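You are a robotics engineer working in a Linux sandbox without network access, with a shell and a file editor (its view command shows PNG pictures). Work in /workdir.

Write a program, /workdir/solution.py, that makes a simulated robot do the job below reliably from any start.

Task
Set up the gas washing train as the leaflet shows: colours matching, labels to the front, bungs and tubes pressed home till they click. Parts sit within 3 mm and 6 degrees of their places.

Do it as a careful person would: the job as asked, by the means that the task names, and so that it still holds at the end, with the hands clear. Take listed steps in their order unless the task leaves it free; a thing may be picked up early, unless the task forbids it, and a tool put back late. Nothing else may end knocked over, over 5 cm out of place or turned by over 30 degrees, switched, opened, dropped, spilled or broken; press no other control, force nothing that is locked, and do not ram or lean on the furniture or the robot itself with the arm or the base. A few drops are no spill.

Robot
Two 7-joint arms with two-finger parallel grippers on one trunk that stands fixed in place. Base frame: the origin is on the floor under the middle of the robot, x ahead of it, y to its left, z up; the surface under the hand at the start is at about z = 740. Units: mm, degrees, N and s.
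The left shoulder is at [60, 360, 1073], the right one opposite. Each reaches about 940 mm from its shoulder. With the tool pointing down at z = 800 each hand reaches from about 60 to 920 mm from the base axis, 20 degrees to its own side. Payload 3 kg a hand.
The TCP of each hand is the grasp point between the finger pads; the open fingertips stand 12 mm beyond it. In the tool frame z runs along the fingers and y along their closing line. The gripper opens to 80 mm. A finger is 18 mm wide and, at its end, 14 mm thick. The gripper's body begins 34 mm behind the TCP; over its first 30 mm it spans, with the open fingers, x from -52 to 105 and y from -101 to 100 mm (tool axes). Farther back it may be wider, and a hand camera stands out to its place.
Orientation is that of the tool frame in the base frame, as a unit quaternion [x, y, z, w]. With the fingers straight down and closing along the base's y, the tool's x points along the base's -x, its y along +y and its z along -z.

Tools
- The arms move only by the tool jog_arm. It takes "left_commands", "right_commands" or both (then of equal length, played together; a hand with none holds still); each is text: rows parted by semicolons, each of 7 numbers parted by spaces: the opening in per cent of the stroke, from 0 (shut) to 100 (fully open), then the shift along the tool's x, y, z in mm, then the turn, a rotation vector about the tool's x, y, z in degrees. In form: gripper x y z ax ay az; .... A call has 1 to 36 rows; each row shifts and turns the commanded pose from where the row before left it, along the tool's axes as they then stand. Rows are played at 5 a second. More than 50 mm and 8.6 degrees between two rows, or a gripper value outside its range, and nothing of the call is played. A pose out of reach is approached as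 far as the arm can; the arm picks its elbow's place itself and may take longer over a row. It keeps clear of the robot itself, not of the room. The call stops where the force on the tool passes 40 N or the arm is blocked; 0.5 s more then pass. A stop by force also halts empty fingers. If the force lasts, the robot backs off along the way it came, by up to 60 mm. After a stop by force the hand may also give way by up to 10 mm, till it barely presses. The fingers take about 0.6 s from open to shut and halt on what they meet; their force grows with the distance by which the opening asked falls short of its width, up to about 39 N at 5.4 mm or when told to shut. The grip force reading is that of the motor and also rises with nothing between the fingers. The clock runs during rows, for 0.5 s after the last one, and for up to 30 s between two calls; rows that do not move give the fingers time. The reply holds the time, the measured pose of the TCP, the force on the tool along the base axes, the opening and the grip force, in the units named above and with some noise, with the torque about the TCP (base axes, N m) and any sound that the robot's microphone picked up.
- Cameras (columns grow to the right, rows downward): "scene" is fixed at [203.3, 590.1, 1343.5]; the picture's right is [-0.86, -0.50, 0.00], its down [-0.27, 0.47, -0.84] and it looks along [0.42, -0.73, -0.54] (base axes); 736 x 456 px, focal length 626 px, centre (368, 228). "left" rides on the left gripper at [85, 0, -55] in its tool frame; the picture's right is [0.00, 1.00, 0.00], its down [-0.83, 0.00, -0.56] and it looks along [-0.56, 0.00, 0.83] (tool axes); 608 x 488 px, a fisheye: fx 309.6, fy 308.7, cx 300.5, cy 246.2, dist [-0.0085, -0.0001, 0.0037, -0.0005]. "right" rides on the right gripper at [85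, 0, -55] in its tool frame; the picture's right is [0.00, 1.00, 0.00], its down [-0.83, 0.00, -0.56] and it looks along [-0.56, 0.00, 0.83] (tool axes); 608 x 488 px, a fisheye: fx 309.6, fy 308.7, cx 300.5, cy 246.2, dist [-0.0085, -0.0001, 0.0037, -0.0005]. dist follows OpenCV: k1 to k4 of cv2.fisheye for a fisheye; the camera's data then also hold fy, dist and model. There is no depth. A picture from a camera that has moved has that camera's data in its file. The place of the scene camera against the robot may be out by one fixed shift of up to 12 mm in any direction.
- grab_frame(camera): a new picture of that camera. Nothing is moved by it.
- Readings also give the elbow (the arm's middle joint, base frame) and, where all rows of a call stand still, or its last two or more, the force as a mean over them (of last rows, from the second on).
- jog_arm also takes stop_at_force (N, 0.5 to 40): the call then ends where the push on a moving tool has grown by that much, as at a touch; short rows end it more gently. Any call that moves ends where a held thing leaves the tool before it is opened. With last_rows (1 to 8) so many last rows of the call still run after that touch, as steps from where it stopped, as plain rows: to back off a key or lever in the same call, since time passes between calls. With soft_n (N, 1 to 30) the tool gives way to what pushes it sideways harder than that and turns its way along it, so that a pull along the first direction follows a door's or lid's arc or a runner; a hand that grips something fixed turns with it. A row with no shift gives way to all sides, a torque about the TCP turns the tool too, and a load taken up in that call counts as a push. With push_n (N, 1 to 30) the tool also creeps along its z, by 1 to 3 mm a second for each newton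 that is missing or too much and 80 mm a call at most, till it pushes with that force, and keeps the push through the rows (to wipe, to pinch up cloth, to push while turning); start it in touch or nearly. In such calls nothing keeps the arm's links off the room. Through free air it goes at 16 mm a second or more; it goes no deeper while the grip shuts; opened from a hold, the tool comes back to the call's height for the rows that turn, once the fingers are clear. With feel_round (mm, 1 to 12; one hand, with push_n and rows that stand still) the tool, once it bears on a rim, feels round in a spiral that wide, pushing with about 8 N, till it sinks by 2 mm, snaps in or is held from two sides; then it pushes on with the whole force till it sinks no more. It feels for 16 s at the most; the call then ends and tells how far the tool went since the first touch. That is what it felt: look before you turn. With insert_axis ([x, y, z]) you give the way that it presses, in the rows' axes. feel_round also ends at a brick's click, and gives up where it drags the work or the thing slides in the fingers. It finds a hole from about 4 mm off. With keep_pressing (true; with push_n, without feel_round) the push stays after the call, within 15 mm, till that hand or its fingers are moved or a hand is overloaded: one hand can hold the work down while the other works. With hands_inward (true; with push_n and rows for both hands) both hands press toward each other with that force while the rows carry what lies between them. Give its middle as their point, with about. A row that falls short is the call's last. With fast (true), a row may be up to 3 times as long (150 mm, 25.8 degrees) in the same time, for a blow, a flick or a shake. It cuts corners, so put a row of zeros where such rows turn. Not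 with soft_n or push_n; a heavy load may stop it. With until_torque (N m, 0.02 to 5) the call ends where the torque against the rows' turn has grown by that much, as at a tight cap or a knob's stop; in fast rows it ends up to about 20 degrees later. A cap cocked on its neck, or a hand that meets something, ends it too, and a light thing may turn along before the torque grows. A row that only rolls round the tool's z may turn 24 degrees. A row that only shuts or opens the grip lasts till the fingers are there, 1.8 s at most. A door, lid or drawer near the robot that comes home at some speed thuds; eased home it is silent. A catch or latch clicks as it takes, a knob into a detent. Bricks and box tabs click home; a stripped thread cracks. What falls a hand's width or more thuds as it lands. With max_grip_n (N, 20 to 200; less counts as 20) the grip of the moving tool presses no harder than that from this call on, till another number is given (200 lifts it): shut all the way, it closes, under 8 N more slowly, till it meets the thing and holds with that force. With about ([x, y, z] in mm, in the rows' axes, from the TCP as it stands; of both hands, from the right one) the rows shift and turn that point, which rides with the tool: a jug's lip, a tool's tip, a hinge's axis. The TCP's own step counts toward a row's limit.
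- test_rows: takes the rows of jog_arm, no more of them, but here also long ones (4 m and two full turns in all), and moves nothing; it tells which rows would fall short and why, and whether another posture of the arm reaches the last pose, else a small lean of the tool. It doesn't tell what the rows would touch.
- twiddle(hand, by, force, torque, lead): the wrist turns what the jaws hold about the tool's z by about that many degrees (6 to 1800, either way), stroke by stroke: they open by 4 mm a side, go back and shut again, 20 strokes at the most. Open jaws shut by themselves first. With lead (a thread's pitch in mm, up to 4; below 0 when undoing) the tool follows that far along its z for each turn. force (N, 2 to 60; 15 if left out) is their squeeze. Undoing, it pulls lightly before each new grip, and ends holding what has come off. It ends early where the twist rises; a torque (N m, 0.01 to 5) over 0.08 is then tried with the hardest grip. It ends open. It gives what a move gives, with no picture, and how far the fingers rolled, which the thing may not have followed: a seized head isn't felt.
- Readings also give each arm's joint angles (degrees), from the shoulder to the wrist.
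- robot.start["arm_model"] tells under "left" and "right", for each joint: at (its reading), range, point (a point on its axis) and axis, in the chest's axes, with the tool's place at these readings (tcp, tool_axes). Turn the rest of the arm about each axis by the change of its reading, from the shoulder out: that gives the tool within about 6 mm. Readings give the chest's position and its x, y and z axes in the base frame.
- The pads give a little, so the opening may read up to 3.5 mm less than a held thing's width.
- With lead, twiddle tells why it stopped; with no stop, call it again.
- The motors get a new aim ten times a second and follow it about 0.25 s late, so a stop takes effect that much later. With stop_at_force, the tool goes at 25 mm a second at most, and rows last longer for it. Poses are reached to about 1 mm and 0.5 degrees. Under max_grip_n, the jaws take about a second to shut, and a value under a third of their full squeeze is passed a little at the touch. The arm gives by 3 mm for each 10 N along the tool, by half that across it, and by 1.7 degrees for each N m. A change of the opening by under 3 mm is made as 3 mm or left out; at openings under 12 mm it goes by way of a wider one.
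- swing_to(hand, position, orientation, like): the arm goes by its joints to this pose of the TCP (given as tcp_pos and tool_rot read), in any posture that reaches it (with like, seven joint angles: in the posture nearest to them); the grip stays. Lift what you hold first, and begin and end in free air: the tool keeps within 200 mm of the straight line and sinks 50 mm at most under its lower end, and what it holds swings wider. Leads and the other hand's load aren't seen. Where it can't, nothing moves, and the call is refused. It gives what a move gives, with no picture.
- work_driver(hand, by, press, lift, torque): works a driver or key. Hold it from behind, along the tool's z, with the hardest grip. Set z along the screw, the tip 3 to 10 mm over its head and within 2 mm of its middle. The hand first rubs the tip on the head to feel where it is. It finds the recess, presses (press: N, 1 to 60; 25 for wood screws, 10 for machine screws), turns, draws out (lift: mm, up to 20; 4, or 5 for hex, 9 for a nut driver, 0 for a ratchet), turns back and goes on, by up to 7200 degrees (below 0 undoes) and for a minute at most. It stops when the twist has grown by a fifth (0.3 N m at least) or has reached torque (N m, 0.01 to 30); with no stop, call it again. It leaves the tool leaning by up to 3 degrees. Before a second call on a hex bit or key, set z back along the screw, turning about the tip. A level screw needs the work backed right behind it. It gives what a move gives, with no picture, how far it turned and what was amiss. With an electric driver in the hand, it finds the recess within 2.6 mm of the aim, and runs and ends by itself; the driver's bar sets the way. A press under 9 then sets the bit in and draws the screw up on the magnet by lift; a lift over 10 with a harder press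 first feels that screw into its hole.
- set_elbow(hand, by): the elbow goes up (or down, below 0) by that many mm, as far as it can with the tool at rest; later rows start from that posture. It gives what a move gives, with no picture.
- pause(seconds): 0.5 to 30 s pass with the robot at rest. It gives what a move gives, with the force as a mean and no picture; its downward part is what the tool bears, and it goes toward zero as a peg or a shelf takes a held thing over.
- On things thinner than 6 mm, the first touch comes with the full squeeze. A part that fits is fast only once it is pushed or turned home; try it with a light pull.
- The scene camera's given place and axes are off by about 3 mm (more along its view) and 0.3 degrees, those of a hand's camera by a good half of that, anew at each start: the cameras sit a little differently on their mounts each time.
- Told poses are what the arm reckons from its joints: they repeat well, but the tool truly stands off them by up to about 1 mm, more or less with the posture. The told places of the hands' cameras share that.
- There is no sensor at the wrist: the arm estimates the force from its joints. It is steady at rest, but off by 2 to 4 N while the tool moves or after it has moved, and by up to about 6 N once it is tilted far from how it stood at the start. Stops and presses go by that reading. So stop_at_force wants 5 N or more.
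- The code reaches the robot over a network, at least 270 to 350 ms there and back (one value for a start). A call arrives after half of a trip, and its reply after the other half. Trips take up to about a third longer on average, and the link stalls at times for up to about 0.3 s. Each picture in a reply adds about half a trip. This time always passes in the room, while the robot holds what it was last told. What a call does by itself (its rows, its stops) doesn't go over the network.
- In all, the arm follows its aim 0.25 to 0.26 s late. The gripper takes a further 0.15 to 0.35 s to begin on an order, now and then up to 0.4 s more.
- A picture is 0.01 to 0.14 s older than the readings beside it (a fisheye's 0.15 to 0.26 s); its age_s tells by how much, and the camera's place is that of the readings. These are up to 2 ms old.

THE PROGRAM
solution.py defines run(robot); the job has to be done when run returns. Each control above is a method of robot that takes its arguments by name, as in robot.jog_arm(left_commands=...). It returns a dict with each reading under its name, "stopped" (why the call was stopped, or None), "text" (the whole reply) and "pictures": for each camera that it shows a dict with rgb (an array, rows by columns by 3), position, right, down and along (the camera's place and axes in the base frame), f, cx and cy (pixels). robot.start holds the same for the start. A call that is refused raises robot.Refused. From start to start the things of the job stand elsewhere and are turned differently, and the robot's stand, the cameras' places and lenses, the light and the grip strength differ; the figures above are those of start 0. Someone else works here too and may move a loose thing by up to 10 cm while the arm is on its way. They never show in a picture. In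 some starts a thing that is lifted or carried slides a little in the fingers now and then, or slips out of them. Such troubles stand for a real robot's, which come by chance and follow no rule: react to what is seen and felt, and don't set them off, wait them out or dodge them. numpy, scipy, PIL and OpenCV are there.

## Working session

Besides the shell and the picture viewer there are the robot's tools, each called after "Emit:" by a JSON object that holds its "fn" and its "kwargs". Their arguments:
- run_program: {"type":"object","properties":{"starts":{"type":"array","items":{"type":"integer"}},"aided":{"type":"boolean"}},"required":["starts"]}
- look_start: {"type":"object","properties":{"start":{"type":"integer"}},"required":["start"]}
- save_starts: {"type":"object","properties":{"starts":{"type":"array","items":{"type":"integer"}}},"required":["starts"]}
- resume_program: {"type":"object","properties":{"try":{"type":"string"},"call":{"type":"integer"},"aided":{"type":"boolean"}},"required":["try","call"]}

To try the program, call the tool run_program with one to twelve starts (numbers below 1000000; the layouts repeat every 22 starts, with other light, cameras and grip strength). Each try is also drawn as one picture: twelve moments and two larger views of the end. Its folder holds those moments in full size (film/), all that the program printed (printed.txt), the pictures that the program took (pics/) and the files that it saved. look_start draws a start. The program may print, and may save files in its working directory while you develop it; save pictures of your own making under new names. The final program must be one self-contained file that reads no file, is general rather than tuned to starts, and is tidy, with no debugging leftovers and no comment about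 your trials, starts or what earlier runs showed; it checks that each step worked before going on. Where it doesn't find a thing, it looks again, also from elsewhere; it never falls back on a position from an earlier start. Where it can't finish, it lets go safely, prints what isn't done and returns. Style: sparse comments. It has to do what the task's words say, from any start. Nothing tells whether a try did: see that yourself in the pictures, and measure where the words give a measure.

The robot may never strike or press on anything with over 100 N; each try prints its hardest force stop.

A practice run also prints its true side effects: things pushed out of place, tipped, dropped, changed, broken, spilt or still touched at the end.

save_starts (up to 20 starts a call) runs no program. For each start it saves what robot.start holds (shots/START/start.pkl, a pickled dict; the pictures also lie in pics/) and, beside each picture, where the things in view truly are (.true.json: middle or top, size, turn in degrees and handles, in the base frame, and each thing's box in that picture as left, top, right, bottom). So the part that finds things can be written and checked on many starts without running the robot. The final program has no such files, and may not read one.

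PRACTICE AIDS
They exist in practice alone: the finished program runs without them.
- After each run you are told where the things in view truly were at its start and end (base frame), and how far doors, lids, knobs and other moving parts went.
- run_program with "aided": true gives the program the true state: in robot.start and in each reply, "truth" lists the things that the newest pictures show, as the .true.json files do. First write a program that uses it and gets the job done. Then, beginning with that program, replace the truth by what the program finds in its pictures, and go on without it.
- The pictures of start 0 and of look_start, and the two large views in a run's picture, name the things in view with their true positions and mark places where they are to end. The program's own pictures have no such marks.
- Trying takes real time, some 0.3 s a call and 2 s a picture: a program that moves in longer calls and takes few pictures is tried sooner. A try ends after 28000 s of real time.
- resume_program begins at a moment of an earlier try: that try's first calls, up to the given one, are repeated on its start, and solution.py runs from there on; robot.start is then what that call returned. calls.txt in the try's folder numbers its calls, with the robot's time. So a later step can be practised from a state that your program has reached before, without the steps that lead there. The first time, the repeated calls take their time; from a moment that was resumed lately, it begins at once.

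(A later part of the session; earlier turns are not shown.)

Emit:
{"fn": "run_program", "kwargs": {"starts": [33,34,35,36,37,38,39,40,41,42,43], "aided": true}}

```text
start 33: the program ran to its end; ended at 58 s after 34 calls; force stops 0; side effects: none; picture: runs/011_start33/film.png
truly, at the start (base frame, mm): generator bottle middle [480.0, -98.0, 782.0], turned 25.0 degrees; wash bottle middle [513.0, 38.0, 782.0], turned -140.0 degrees; trap bottle middle [667.0, -62.0, 782.0], turned 3.0 degrees; red bung middle [726.0, 231.0, 753.0], turned -75.0 degrees; blue bung middle [683.0, -242.0, 753.0], turned 46.0 degrees; yellow bung middle [593.0, -215.0, 753.0], turned -119.0 degrees; blue link tube middle [756.0, 59.0, 805.0], turned -89.0 degrees; yellow link tube middle [759.0, -109.0, 805.0], turned -89.0 degrees; thistle funnel middle [672.0, 110.0, 749.0], turned -42.0 degrees; drying tube middle [755.0, 140.0, 848.0], turned -89.0 degrees; sodium ball middle [599.0, 450.0, 763.0], turned -90.0 degrees; chloride ball middle [661.0, 450.0, 772.0], turned -90.0 degrees; chloride ball middle [599.0, 510.0, 772.0], turned -90.0 degrees; sodium ball middle [661.0, 510.0, 763.0], turned -90.0 degrees; thumb nut middle [760.0, 446.0, 755.0], turned 90.0 degrees; peg board middle [630.0, 510.0, 751.0], turned -90.0 degrees
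truly, at the end (base frame, mm): generator bottle middle [480.0, -98.0, 782.0], turned 25.0 degrees; wash bottle middle [513.0, 38.0, 782.0], turned -140.0 degrees; trap bottle middle [667.0, -62.0, 782.0], turned 3.0 degrees; red bung middle [726.0, 231.0, 753.0], turned -75.0 degrees; blue bung middle [683.0, -242.0, 753.0], turned 46.0 degrees; yellow bung middle [593.0, -215.0, 753.0], turned -119.0 degrees; blue link tube middle [756.0, 59.0, 805.0], turned -89.0 degrees; yellow link tube middle [759.0, -109.0, 805.0], turned -89.0 degrees; thistle funnel middle [672.0, 110.0, 749.0], turned -42.0 degrees; drying tube middle [755.0, 140.0, 848.0], turned -89.0 degrees; sodium ball middle [599.0, 450.0, 763.0], turned -90.0 degrees; chloride ball middle [599.0, 510.0, 772.0], turned -90.0 degrees; chloride ball middle [661.0, 450.0, 772.0], turned -90.0 degrees; sodium ball middle [599.0, 570.0, 763.0], turned -90.0 degrees; peg board middle [630.0, 510.0, 751.0], turned -90.0 degrees; sodium ball middle [661.0, 510.0, 763.0], turned -90.0 degrees

start 34: the program ran to its end; ended at 55 s after 34 calls; force stops 0; side effects: none; picture: runs/011_start34/film.png
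truly, at the start (base frame, mm): generator bottle middle [575.0, -290.0, 782.0], turned -108.0 degrees; wash bottle middle [438.0, 206.0, 782.0], turned 82.0 degrees; trap bottle middle [496.0, 32.0, 782.0], turned 52.0 degrees; red bung middle [626.0, 233.0, 753.0], turned -85.0 degrees; blue bung middle [730.0, -306.0, 753.0], turned 35.0 degrees; yellow bung middle [596.0, -203.0, 753.0], turned -156.0 degrees; blue link tube middle [768.0, 95.0, 805.0], turned -100.0 degrees; yellow link tube middle [737.0, -71.0, 805.0], turned -100.0 degrees; thistle funnel middle [724.0, 210.0, 749.0], turned -10.0 degrees; drying tube middle [782.0, 175.0, 848.0], turned -100.0 degrees; tubing rack middle [756.0, 32.0, 783.0], turned -100.0 degrees; chloride ball middle [661.0, 450.0, 772.0], turned -90.0 degrees; sodium ball middle [599.0, 450.0, 763.0], turned -90.0 degrees; thumb nut middle [760.0, 446.0, 755.0], turned 90.0 degrees; chloride ball middle [599.0, 510.0, 772.0], turned -90.0 degrees; sodium ball middle [661.0, 510.0, 763.0], turned -90.0 degrees
truly, at the end (base frame, mm): generator bottle middle [575.0, -290.0, 782.0], turned -108.0 degrees; wash bottle middle [438.0, 206.0, 782.0], turned 82.0 degrees; trap bottle middle [496.0, 32.0, 782.0], turned 52.0 degrees; red bung middle [626.0, 233.0, 753.0], turned -85.0 degrees; blue bung middle [730.0, -306.0, 753.0], turned 35.0 degrees; yellow bung middle [596.0, -203.0, 753.0], turned -156.0 degrees; blue link tube middle [768.0, 95.0, 805.0], turned -100.0 degrees; yellow link tube middle [737.0, -71.0, 805.0], turned -100.0 degrees; thistle funnel middle [724.0, 210.0, 749.0], turned -10.0 degrees; drying tube middle [782.0, 175.0, 848.0], turned -100.0 degrees; sodium ball middle [599.0, 450.0, 763.0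], turned -90.0 degrees; chloride ball middle [599.0, 510.0, 772.0], turned -90.0 degrees; chloride ball middle [661.0, 450.0, 772.0], turned -90.0 degrees; sodium ball middle [599.0, 570.0, 763.0], turned -90.0 degrees; peg board middle [630.0, 510.0, 751.0], turned -90.0 degrees; sodium ball middle [661.0, 510.0, 763.0], turned -90.0 degrees

start 35: the program ran to its end; ended at 59 s after 34 calls; force stops 0; side effects: none; picture: runs/011_start35/film.png
truly, at the start (base frame, mm): generator bottle middle [463.0, -67.0, 782.0], turned 109.0 degrees; wash bottle middle [536.0, 329.0, 782.0], turned 116.0 degrees; trap bottle middle [481.0, 57.0, 782.0], turned 54.0 degrees; red bung middle [714.0, 299.0, 753.0], turned 97.0 degrees; blue bung middle [541.0, -188.0, 753.0], turned -42.0 degrees; yellow bung middle [620.0, -196.0, 753.0], turned -173.0 degrees; blue link tube middle [679.0, 129.0, 805.0], turned -95.0 degrees; yellow link tube middle [664.0, -39.0, 805.0], turned -95.0 degrees; thistle funnel middle [755.0, -156.0, 749.0], turned 157.0 degrees; drying tube middle [686.0, 209.0, 848.0], turned -95.0 degrees; tubing rack middle [673.0, 65.0, 783.0], turned -95.0 degrees; leaflet middle [943.0, 142.0, 873.0], turned -79.0 degrees; chloride ball middle [661.0, 500.0, 772.0], turned -90.0 degrees; sodium ball middle [599.0, 500.0, 763.0], turned -90.0 degrees; thumb nut middle [760.0, 496.0, 755.0], turned 90.0 degrees; chloride ball middle [599.0, 560.0, 772.0], turned -90.0 degrees
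truly, at the end (base frame, mm): generator bottle middle [463.0, -67.0, 782.0], turned 109.0 degrees; wash bottle middle [536.0, 329.0, 782.0], turned 116.0 degrees; trap bottle middle [481.0, 57.0, 782.0], turned 54.0 degrees; red bung middle [714.0, 299.0, 753.0], turned 97.0 degrees; blue bung middle [541.0, -188.0, 753.0], turned -42.0 degrees; yellow bung middle [620.0, -196.0, 753.0], turned -173.0 degrees; blue link tube middle [679.0, 129.0, 805.0], turned -95.0 degrees; yellow link tube middle [664.0, -39.0, 805.0], turned -95.0 degrees; thistle funnel middle [755.0, -156.0, 749.0], turned 157.0 degrees; drying tube middle [686.0, 209.0, 848.0], turned -95.0 degrees; sodium ball middle [599.0, 500.0, 763.0], turned -90.0 degrees; chloride ball middle [599.0, 560.0, 772.0], turned -90.0 degrees; chloride ball middle [661.0, 500.0, 772.0], turned -90.0 degrees

start 36: the program ran to its end; ended at 51 s after 34 calls; force stops 0; side effects: none; picture: runs/011_start36/film.png
truly, at the start (base frame, mm): generator bottle middle [496.0, -20.0, 782.0], turned 0.0 degrees; wash bottle middle [437.0, 231.0, 782.0], turned 91.0 degrees; trap bottle middle [466.0, 127.0, 782.0], turned -118.0 degrees; red bung middle [554.0, 289.0, 753.0], turned -62.0 degrees; blue bung middle [561.0, -275.0, 753.0], turned 61.0 degrees; yellow bung middle [552.0, -127.0, 753.0], turned -120.0 degrees; blue link tube middle [748.0, 156.0, 805.0], turned -90.0 degrees; yellow link tube middle [747.0, -13.0, 805.0], turned -90.0 degrees; thistle funnel middle [723.0, -185.0, 749.0], turned -5.0 degrees; drying tube middle [748.0, 236.0, 848.0], turned -90.0 degrees; tubing rack middle [747.0, 91.0, 783.0], turned -90.0 degrees; sodium ball middle [599.0,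 500.0, 763.0], turned -90.0 degrees; chloride ball middle [661.0, 500.0, 772.0], turned -90.0 degrees
truly, at the end (base frame, mm): generator bottle middle [496.0, -20.0, 782.0], turned 0.0 degrees; wash bottle middle [437.0, 231.0, 782.0], turned 91.0 degrees; trap bottle middle [466.0, 127.0, 782.0], turned -118.0 degrees; red bung middle [554.0, 289.0, 753.0], turned -62.0 degrees; blue bung middle [561.0, -275.0, 753.0], turned 61.0 degrees; yellow bung middle [552.0, -127.0, 753.0], turned -120.0 degrees; blue link tube middle [748.0, 156.0, 805.0], turned -90.0 degrees; yellow link tube middle [747.0, -13.0, 805.0], turned -90.0 degrees; thistle funnel middle [723.0, -185.0, 749.0], turned -5.0 degrees; drying tube middle [748.0, 236.0, 848.0], turned -90.0 degrees; sodium ball middle [599.0, 500.0, 763.0], turned -90.0 degrees; chloride ball middle [599.0, 560.0, 772.0], turned -90.0 degrees; chloride ball middle [661.0, 500.0, 772.0], turned -90.0 degrees

start 37: the program ran to its end; ended at 53 s after 34 calls; force stops 0; side effects: none; picture: runs/011_start37/film.png
truly, at the start (base frame, mm): generator bottle middle [399.0, -197.0, 782.0], turned -121.0 degrees; wash bottle middle [680.0, 332.0, 782.0], turned -162.0 degrees; trap bottle middle [740.0, 257.0, 782.0], turned 97.0 degrees; red bung middle [609.0, 258.0, 753.0], turned -65.0 degrees; blue bung middle [609.0, -247.0, 753.0], turned -68.0 degrees; yellow bung middle [526.0, -174.0, 753.0], turned 32.0 degrees; blue link tube middle [735.0, 75.0, 805.0], turned -90.0 degrees; yellow link tube middle [735.0, -94.0, 805.0], turned -90.0 degrees; thistle funnel middle [733.0, -268.0, 750.0], turned -29.0 degrees; drying tube middle [735.0, 155.0, 848.0], turned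 -90.0 degrees; tubing rack middle [735.0, 10.0, 783.0], turned -90.0 degrees; chloride ball middle [661.0, 450.0, 772.0], turned -90.0 degrees; sodium ball middle [599.0, 450.0, 763.0], turned -90.0 degrees; thumb nut middle [760.0, 446.0, 755.0], turned 90.0 degrees; chloride ball middle [599.0, 510.0, 772.0], turned -90.0 degrees; sodium ball middle [661.0, 510.0, 763.0], turned -90.0 degrees
truly, at the end (base frame, mm): generator bottle middle [399.0, -197.0, 782.0], turned -121.0 degrees; wash bottle middle [680.0, 332.0, 782.0], turned -162.0 degrees; trap bottle middle [740.0, 257.0, 782.0], turned 97.0 degrees; red bung middle [609.0, 258.0, 753.0], turned -65.0 degrees; blue bung middle [609.0, -247.0, 753.0], turned -68.0 degrees; yellow bung middle [526.0, -174.0, 753.0], turned 32.0 degrees; blue link tube middle [735.0, 75.0, 805.0], turned -90.0 degrees; yellow link tube middle [735.0, -94.0, 805.0], turned -90.0 degrees; thistle funnel middle [733.0, -268.0, 750.0], turned -29.0 degrees; drying tube middle [735.0, 155.0, 848.0], turned -90.0 degrees; sodium ball middle [599.0, 450.0, 763.0], turned -90.0 degrees; chloride ball middle [599.0, 510.0, 772.0], turned -90.0 degrees; chloride ball middle [661.0, 450.0, 772.0], turned -90.0 degrees; sodium ball middle [599.0, 570.0, 763.0], turned -90.0 degrees; peg board middle [630.0, 510.0, 751.0], turned -90.0 degrees; sodium ball middle [661.0, 510.0, 763.0], turned -90.0 degrees

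start 38: the program ran to its end; ended at 56 s after 34 calls; force stops 0; side effects: none; picture: runs/011_start38/film.png
truly, at the start (base frame, mm): generator bottle middle [542.0, 137.0, 782.0], turned -146.0 degrees; wash bottle middle [864.0, 249.0, 782.0], turned -72.0 degrees; trap bottle middle [518.0, 280.0, 782.0], turned -179.0 degrees; red bung middle [700.0, 156.0, 753.0], turned -85.0 degrees; blue bung middle [590.0, -208.0, 753.0], turned 73.0 degrees; yellow bung middle [609.0, -113.0, 753.0], turned -126.0 degrees; blue link tube middle [778.0, 129.0, 805.0], turned -88.0 degrees; yellow link tube middle [783.0, -40.0, 805.0], turned -88.0 degrees; thistle funnel middle [873.0, -60.0, 749.0], turned 163.0 degrees; drying tube middle [775.0, 210.0, 848.0], turned -88.0 degrees; tubing rack middle [780.0, 65.0, 783.0], turned -88.0 degrees; sodium ball middle [649.0, 500.0, 763.0], turned -90.0 degrees; chloride ball middle [711.0, 500.0, 772.0], turned -90.0 degrees; chloride ball middle [649.0, 560.0, 772.0], turned -90.0 degrees
truly, at the end (base frame, mm): generator bottle middle [542.0, 137.0, 782.0], turned -146.0 degrees; wash bottle middle [864.0, 249.0, 782.0], turned -72.0 degrees; trap bottle middle [518.0, 280.0, 782.0], turned -179.0 degrees; red bung middle [700.0, 156.0, 753.0], turned -85.0 degrees; blue bung middle [590.0, -208.0, 753.0], turned 73.0 degrees; yellow bung middle [609.0, -113.0, 753.0], turned -126.0 degrees; blue link tube middle [778.0, 129.0, 805.0], turned -88.0 degrees; yellow link tube middle [783.0, -40.0, 805.0], turned -88.0 degrees; thistle funnel middle [873.0, -60.0, 749.0], turned 163.0 degrees; drying tube middle [775.0, 210.0, 848.0], turned -88.0 degrees; sodium ball middle [649.0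, 500.0, 763.0], turned -90.0 degrees

start 39: the program ran to its end; ended at 56 s after 34 calls; force stops 0; side effects: none; picture: runs/011_start39/film.png
truly, at the start (base frame, mm): generator bottle middle [508.0, -17.0, 782.0], turned -12.0 degrees; wash bottle middle [684.0, 412.0, 782.0], turned 34.0 degrees; trap bottle middle [469.0, 150.0, 782.0], turned -107.0 degrees; red bung middle [615.0, 282.0, 753.0], turned -153.0 degrees; blue bung middle [748.0, -160.0, 753.0], turned -122.0 degrees; yellow bung middle [612.0, -134.0, 753.0], turned -111.0 degrees; blue link tube middle [785.0, 125.0, 805.0], turned -90.0 degrees; yellow link tube middle [785.0, -44.0, 805.0], turned -90.0 degrees; thistle funnel middle [859.0, 87.0, 752.0], turned -133.0 degrees; drying tube middle [785.0, 205.0, 848.0], turned -90.0 degrees; sodium ball middle [649.0, 500.0, 763.0], turned -90.0 degrees; tubing rack middle [785.0, 60.0, 783.0], turned -90.0 degrees; chloride ball middle [711.0, 500.0, 772.0], turned -90.0 degrees; chloride ball middle [649.0, 560.0, 772.0], turned -90.0 degrees
truly, at the end (base frame, mm): generator bottle middle [508.0, -17.0, 782.0], turned -12.0 degrees; wash bottle middle [684.0, 412.0, 782.0], turned 34.0 degrees; trap bottle middle [469.0, 150.0, 782.0], turned -107.0 degrees; red bung middle [615.0, 282.0, 753.0], turned -153.0 degrees; blue bung middle [748.0, -160.0, 753.0], turned -122.0 degrees; yellow bung middle [612.0, -134.0, 753.0], turned -111.0 degrees; blue link tube middle [785.0, 125.0, 805.0], turned -90.0 degrees; yellow link tube middle [785.0, -44.0, 805.0], turned -90.0 degrees; thistle funnel middle [859.0, 87.0, 752.0], turned -133.0 degrees; drying tube middle [785.0, 205.0, 848.0], turned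 -90.0 degrees; sodium ball middle [649.0, 500.0, 763.0], turned -90.0 degrees

start 40: the program ran to its end; ended at 53 s after 34 calls; force stops 0; side effects: none; picture: runs/011_start40/film.png
truly, at the start (base frame, mm): generator bottle middle [454.0, 34.0, 782.0], turned 77.0 degrees; wash bottle middle [676.0, 385.0, 782.0], turned -97.0 degrees; trap bottle middle [552.0, 288.0, 782.0], turned -83.0 degrees; red bung middle [623.0, 274.0, 753.0], turned -66.0 degrees; blue bung middle [765.0, -169.0, 753.0], turned -67.0 degrees; yellow bung middle [567.0, -186.0, 753.0], turned 160.0 degrees; blue link tube middle [757.0, 148.0, 805.0], turned -91.0 degrees; yellow link tube middle [754.0, -21.0, 805.0], turned -91.0 degrees; thistle funnel middle [589.0, 306.0, 750.0], turned 4.0 degrees; drying tube middle [759.0, 228.0, 848.0], turned -91.0 degrees; tubing rack middle [756.0, 83.0, 783.0], turned -91.0 degrees; sodium ball middle [599.0, 500.0, 763.0], turned -90.0 degrees; chloride ball middle [661.0, 500.0, 772.0], turned -90.0 degrees; chloride ball middle [599.0, 560.0, 772.0], turned -90.0 degrees
truly, at the end (base frame, mm): generator bottle middle [454.0, 34.0, 782.0], turned 77.0 degrees; wash bottle middle [676.0, 385.0, 782.0], turned -97.0 degrees; trap bottle middle [552.0, 288.0, 782.0], turned -83.0 degrees; red bung middle [623.0, 274.0, 753.0], turned -66.0 degrees; blue bung middle [765.0, -169.0, 753.0], turned -67.0 degrees; yellow bung middle [567.0, -186.0, 753.0], turned 160.0 degrees; blue link tube middle [757.0, 148.0, 805.0], turned -91.0 degrees; yellow link tube middle [754.0, -21.0, 805.0], turned -91.0 degrees; thistle funnel middle [589.0, 306.0, 750.0], turned 4.0 degrees; drying tube middle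 [759.0, 228.0, 848.0], turned -91.0 degrees; sodium ball middle [599.0, 500.0, 763.0], turned -90.0 degrees; chloride ball middle [599.0, 560.0, 772.0], turned -90.0 degrees; chloride ball middle [661.0, 500.0, 772.0], turned -90.0 degrees

start 41: the program ran to its end; ended at 55 s after 34 calls; force stops 0; side effects: none; picture: runs/011_start41/film.png
truly, at the start (base frame, mm): generator bottle middle [506.0, -388.0, 782.0], turned 110.0 degrees; wash bottle middle [762.0, 166.0, 782.0], turned -89.0 degrees; trap bottle middle [675.0, 38.0, 782.0], turned 78.0 degrees; red bung middle [676.0, 145.0, 753.0], turned -41.0 degrees; blue bung middle [635.0, -263.0, 753.0], turned 26.0 degrees; yellow bung middle [546.0, -216.0, 753.0], turned -36.0 degrees; blue link tube middle [763.0, -6.0, 805.0], turned -93.0 degrees; yellow link tube middle [756.0, -175.0, 805.0], turned -93.0 degrees; thistle funnel middle [428.0, -37.0, 749.0], turned 20.0 degrees; drying tube middle [767.0, 75.0, 848.0], turned -93.0 degrees; sodium ball middle [599.0, 520.0, 763.0], turned -90.0 degrees; chloride ball middle [599.0, 460.0, 772.0], turned -90.0 degrees; lattice stand middle [615.0, 660.0, 809.0], turned -90.0 degrees; chloride ball middle [661.0, 520.0, 772.0], turned -90.0 degrees; sodium ball middle [599.0, 400.0, 763.0], turned -90.0 degrees; peg board middle [630.0, 460.0, 751.0], turned -90.0 degrees
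truly, at the end (base frame, mm): generator bottle middle [506.0, -388.0, 782.0], turned 110.0 degrees; wash bottle middle [762.0, 166.0, 782.0], turned -89.0 degrees; trap bottle middle [675.0, 38.0, 782.0], turned 78.0 degrees; red bung middle [676.0, 145.0, 753.0], turned -41.0 degrees; blue bung middle [635.0, -263.0, 753.0], turned 26.0 degrees; yellow bung middle [546.0, -216.0, 753.0], turned -36.0 degrees; blue link tube middle [763.0, -6.0, 805.0], turned -93.0 degrees; yellow link tube middle [756.0, -175.0, 805.0], turned -93.0 degrees; thistle funnel middle [428.0, -37.0, 749.0], turned 20.0 degrees; drying tube middle [767.0, 75.0, 848.0], turned -93.0 degrees; sodium ball middle [599.0, 400.0, 763.0], turned -90.0 degrees; chloride ball middle [599.0, 460.0, 772.0], turned -90.0 degrees; chloride ball middle [661.0, 400.0, 772.0], turned -90.0 degrees; sodium ball middle [599.0, 520.0, 763.0], turned -90.0 degrees; peg board middle [630.0, 460.0, 751.0], turned -90.0 degrees; sodium ball middle [661.0, 460.0, 763.0], turned -90.0 degrees

start 42: the program ran to its end; ended at 52 s after 34 calls; force stops 0; side effects: none; picture: runs/011_start42/film.png
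truly, at the start (base frame, mm): generator bottle middle [546.0, 4.0, 782.0], turned -78.0 degrees; wash bottle middle [767.0, 366.0, 782.0], turned -82.0 degrees; trap bottle middle [876.0, 211.0, 782.0], turned 19.0 degrees; red bung middle [625.0, 308.0, 753.0], turned -176.0 degrees; blue bung middle [694.0, -268.0, 753.0], turned 148.0 degrees; yellow bung middle [667.0, -176.0, 753.0], turned -113.0 degrees; blue link tube middle [785.0, 125.0, 805.0], turned -90.0 degrees; yellow link tube middle [785.0, -44.0, 805.0], turned -90.0 degrees; thistle funnel middle [753.0, -29.0, 752.0], turned 39.0 degrees; drying tube middle [785.0, 205.0, 848.0], turned -90.0 degrees; tubing rack middle [785.0, 60.0, 783.0], turned -90.0 degrees; sodium ball middle [649.0, 500.0, 763.0], turned -90.0 degrees; chloride ball middle [711.0, 500.0, 772.0], turned -90.0 degrees; chloride ball middle [649.0, 560.0, 772.0], turned -90.0 degrees
truly, at the end (base frame, mm): generator bottle middle [546.0, 4.0, 782.0], turned -78.0 degrees; wash bottle middle [767.0, 366.0, 782.0], turned -82.0 degrees; trap bottle middle [876.0, 211.0, 782.0], turned 19.0 degrees; red bung middle [625.0, 308.0, 753.0], turned -176.0 degrees; blue bung middle [694.0, -268.0, 753.0], turned 148.0 degrees; yellow bung middle [667.0, -176.0, 753.0], turned -113.0 degrees; blue link tube middle [785.0, 125.0, 805.0], turned -90.0 degrees; yellow link tube middle [785.0, -44.0, 805.0], turned -90.0 degrees; thistle funnel middle [753.0, -29.0, 752.0], turned 39.0 degrees; drying tube middle [785.0, 205.0, 848.0], turned -90.0 degrees; sodium ball middle [649.0, 500.0, 763.0], turned -90.0 degrees

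start 43: the program ran to its end; ended at 65 s after 34 calls; force stops 0; side effects: none; picture: runs/011_start43/film.png
truly, at the start (base frame, mm): generator bottle middle [561.0, 53.0, 782.0], turned 127.0 degrees; wash bottle middle [723.0, 353.0, 782.0], turned 10.0 degrees; trap bottle middle [577.0, 379.0, 782.0], turned 169.0 degrees; red bung middle [708.0, 280.0, 753.0], turned -79.0 degrees; blue bung middle [787.0, -226.0, 753.0], turned 25.0 degrees; yellow bung middle [620.0, -138.0, 753.0], turned 173.0 degrees; blue link tube middle [794.0, 142.0, 805.0], turned -90.0 degrees; yellow link tube middle [794.0, -27.0, 805.0], turned -90.0 degrees; thistle funnel middle [777.0, -315.0, 749.0], turned -61.0 degrees; drying tube middle [794.0, 222.0, 848.0], turned -90.0 degrees; sodium ball middle [649.0, 500.0, 763.0], turned -90.0 degrees; chloride ball middle [711.0, 500.0, 772.0], turned -90.0 degrees; tubing rack middle [794.0, 77.0, 783.0], turned -90.0 degrees; chloride ball middle [649.0, 560.0, 772.0], turned -90.0 degrees; sodium ball middle [711.0, 560.0, 763.0], turned -90.0 degrees; peg board middle [680.0, 560.0, 751.0], turned -90.0 degrees
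truly, at the end (base frame, mm): generator bottle middle [561.0, 53.0, 782.0], turned 127.0 degrees; wash bottle middle [723.0, 353.0, 782.0], turned 10.0 degrees; trap bottle middle [577.0, 379.0, 782.0], turned 169.0 degrees; red bung middle [708.0, 280.0, 753.0], turned -79.0 degrees; blue bung middle [787.0, -226.0, 753.0], turned 25.0 degrees; yellow bung middle [620.0, -138.0, 753.0], turned 173.0 degrees; blue link tube middle [794.0, 142.0, 805.0], turned -90.0 degrees; yellow link tube middle [794.0, -27.0, 805.0], turned -90.0 degrees; thistle funnel middle [777.0, -315.0, 749.0], turned -61.0 degrees; drying tube middle [794.0, 222.0, 848.0], turned -90.0 degrees; sodium ball middle [649.0, 500.0, 763.0], turned -90.0 degrees
```

```bash
cd /workdir && ls -la . src dev && cat src/a_base.py
```

```text
.:
total 68
drwxr-xr-x 10 agent agent  4096 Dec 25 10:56 .
drwxr-xr-x 22 root  root   4096 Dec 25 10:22 ..
drwxr-xr-x  2 agent agent  4096 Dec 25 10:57 __pycache__
-rwxr-xr-x  1 agent agent   152 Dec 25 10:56 build
drwxr-xr-x  2 agent agent  4096 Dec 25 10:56 dev
drwxr-xr-x  2 agent agent  4096 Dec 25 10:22 pics
drwxr-xr-x 31 agent agent  4096 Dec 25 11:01 runs
drwxr-xr-x 24 agent agent  4096 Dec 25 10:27 shots
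-rw-r--r--  1 agent agent 20272 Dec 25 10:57 solution.py
drwxr-xr-x  2 agent agent  4096 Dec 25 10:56 src
drwxr-xr-x  3 agent agent  4096 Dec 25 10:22 start0
drwxr-xr-x  2 agent agent  4096 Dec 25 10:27 view

dev:
total 3212
drwxr-xr-x  2 agent agent    4096 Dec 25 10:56 .
drwxr-xr-x 10 agent agent    4096 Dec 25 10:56 ..
-rw-r--r--  1 agent agent    2501 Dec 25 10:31 cam.py
-rw-r--r--  1 agent agent     483 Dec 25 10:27 e1.py
-rw-r--r--  1 agent agent    1366 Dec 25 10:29 e2.py
-rw-r--r--  1 agent agent     869 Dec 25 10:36 e3.py
-rw-r--r--  1 agent agent    1572 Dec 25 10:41 e4.py
-rw-r--r--  1 agent agent    2425 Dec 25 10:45 e5.py
-rw-r--r--  1 agent agent     853 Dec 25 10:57 e6.py
-rw-r--r--  1 agent agent    3106 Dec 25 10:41 lib0.py
-rw-r--r--  1 agent agent     754 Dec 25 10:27 mont.py
-rw-r--r--  1 agent agent     810 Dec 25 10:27 ov.py
-rw-r--r--  1 agent agent 1612928 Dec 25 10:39 pad1.npy
-rw-r--r--  1 agent agent 1612928 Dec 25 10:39 pad2.npy
-rw-r--r--  1 agent agent    2102 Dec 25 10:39 padmean.py
-rw-r--r--  1 agent agent    1774 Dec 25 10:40 t1.py
-rw-r--r--  1 agent agent    3239 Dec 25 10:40 vis0.py

src:
total 36
drwxr-xr-x  2 agent agent 4096 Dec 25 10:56 .
drwxr-xr-x 10 agent agent 4096 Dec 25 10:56 ..
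-rw-r--r--  1 agent agent 1823 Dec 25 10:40 a_base.py
-rw-r--r--  1 agent agent 9350 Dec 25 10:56 b_camera.py
-rw-r--r--  1 agent agent 8246 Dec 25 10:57 c_arm.py
"""Sets up the gas washing train: bottles, bungs, link tubes, thistle funnel, drying tube."""
import itertools

import cv2
import numpy as np
from scipy import ndimage
from scipy.optimize import least_squares
from scipy.spatial.transform import Rotation

HANDS = ("left", "right")
COLOURS = ("red", "blue", "yellow")
TABLE = 740.0
X, Y, Z = np.eye(3)


def unit(v):
    return v / np.maximum(np.linalg.norm(v, axis=-1, keepdims=True), 1e-9)


def wrap(angle, period=360.0):
    return (angle + period / 2) % period - period / 2


def heading(angle):
    return np.array([np.cos(np.radians(angle)), np.sin(np.radians(angle)), 0.0])


def bearing(v):
    return float(np.degrees(np.arctan2(v[1], v[0])))


def turn(axis, angle):
    return Rotation.from_rotvec(np.radians(angle) * np.asarray(axis, float)).as_matrix()


def rotvec(matrix):
    return np.degrees(Rotation.from_matrix(matrix).as_rotvec())


def frame(position=(0, 0, 0), rotation=np.eye(3)):
    pose = np.eye(4)
    pose[:3, :3], pose[:3, 3] = rotation, position
    return pose


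def upright(x, y, z, yaw):
    return frame((x, y, z), turn(Z, yaw))


def inverse(pose):
    return frame(-pose[:3, :3].T @ pose[:3, 3], pose[:3, :3].T)


def apply(pose, points):
    return np.asarray(points, float) @ pose[:3, :3].T + pose[:3, 3]


def shifted(pose, offset):
    return frame(pose[:3, 3] + offset, pose[:3, :3])


def nudged(pose, x):
    """The pose moved by x[:3] and turned by the rotation vector x[3:], in its own axes."""
    return pose @ frame(x[:3], Rotation.from_rotvec(np.radians(x[3:6])).as_matrix())


def gap(a, b):
    """Distance and angle between two poses."""
    return np.linalg.norm(a[:3, 3] - b[:3, 3]), np.linalg.norm(rotvec(a[:3, :3].T @ b[:3, :3]))


def lean(pose):
    return float(np.degrees(np.arccos(np.clip(pose[2, 2], -1, 1))))
```

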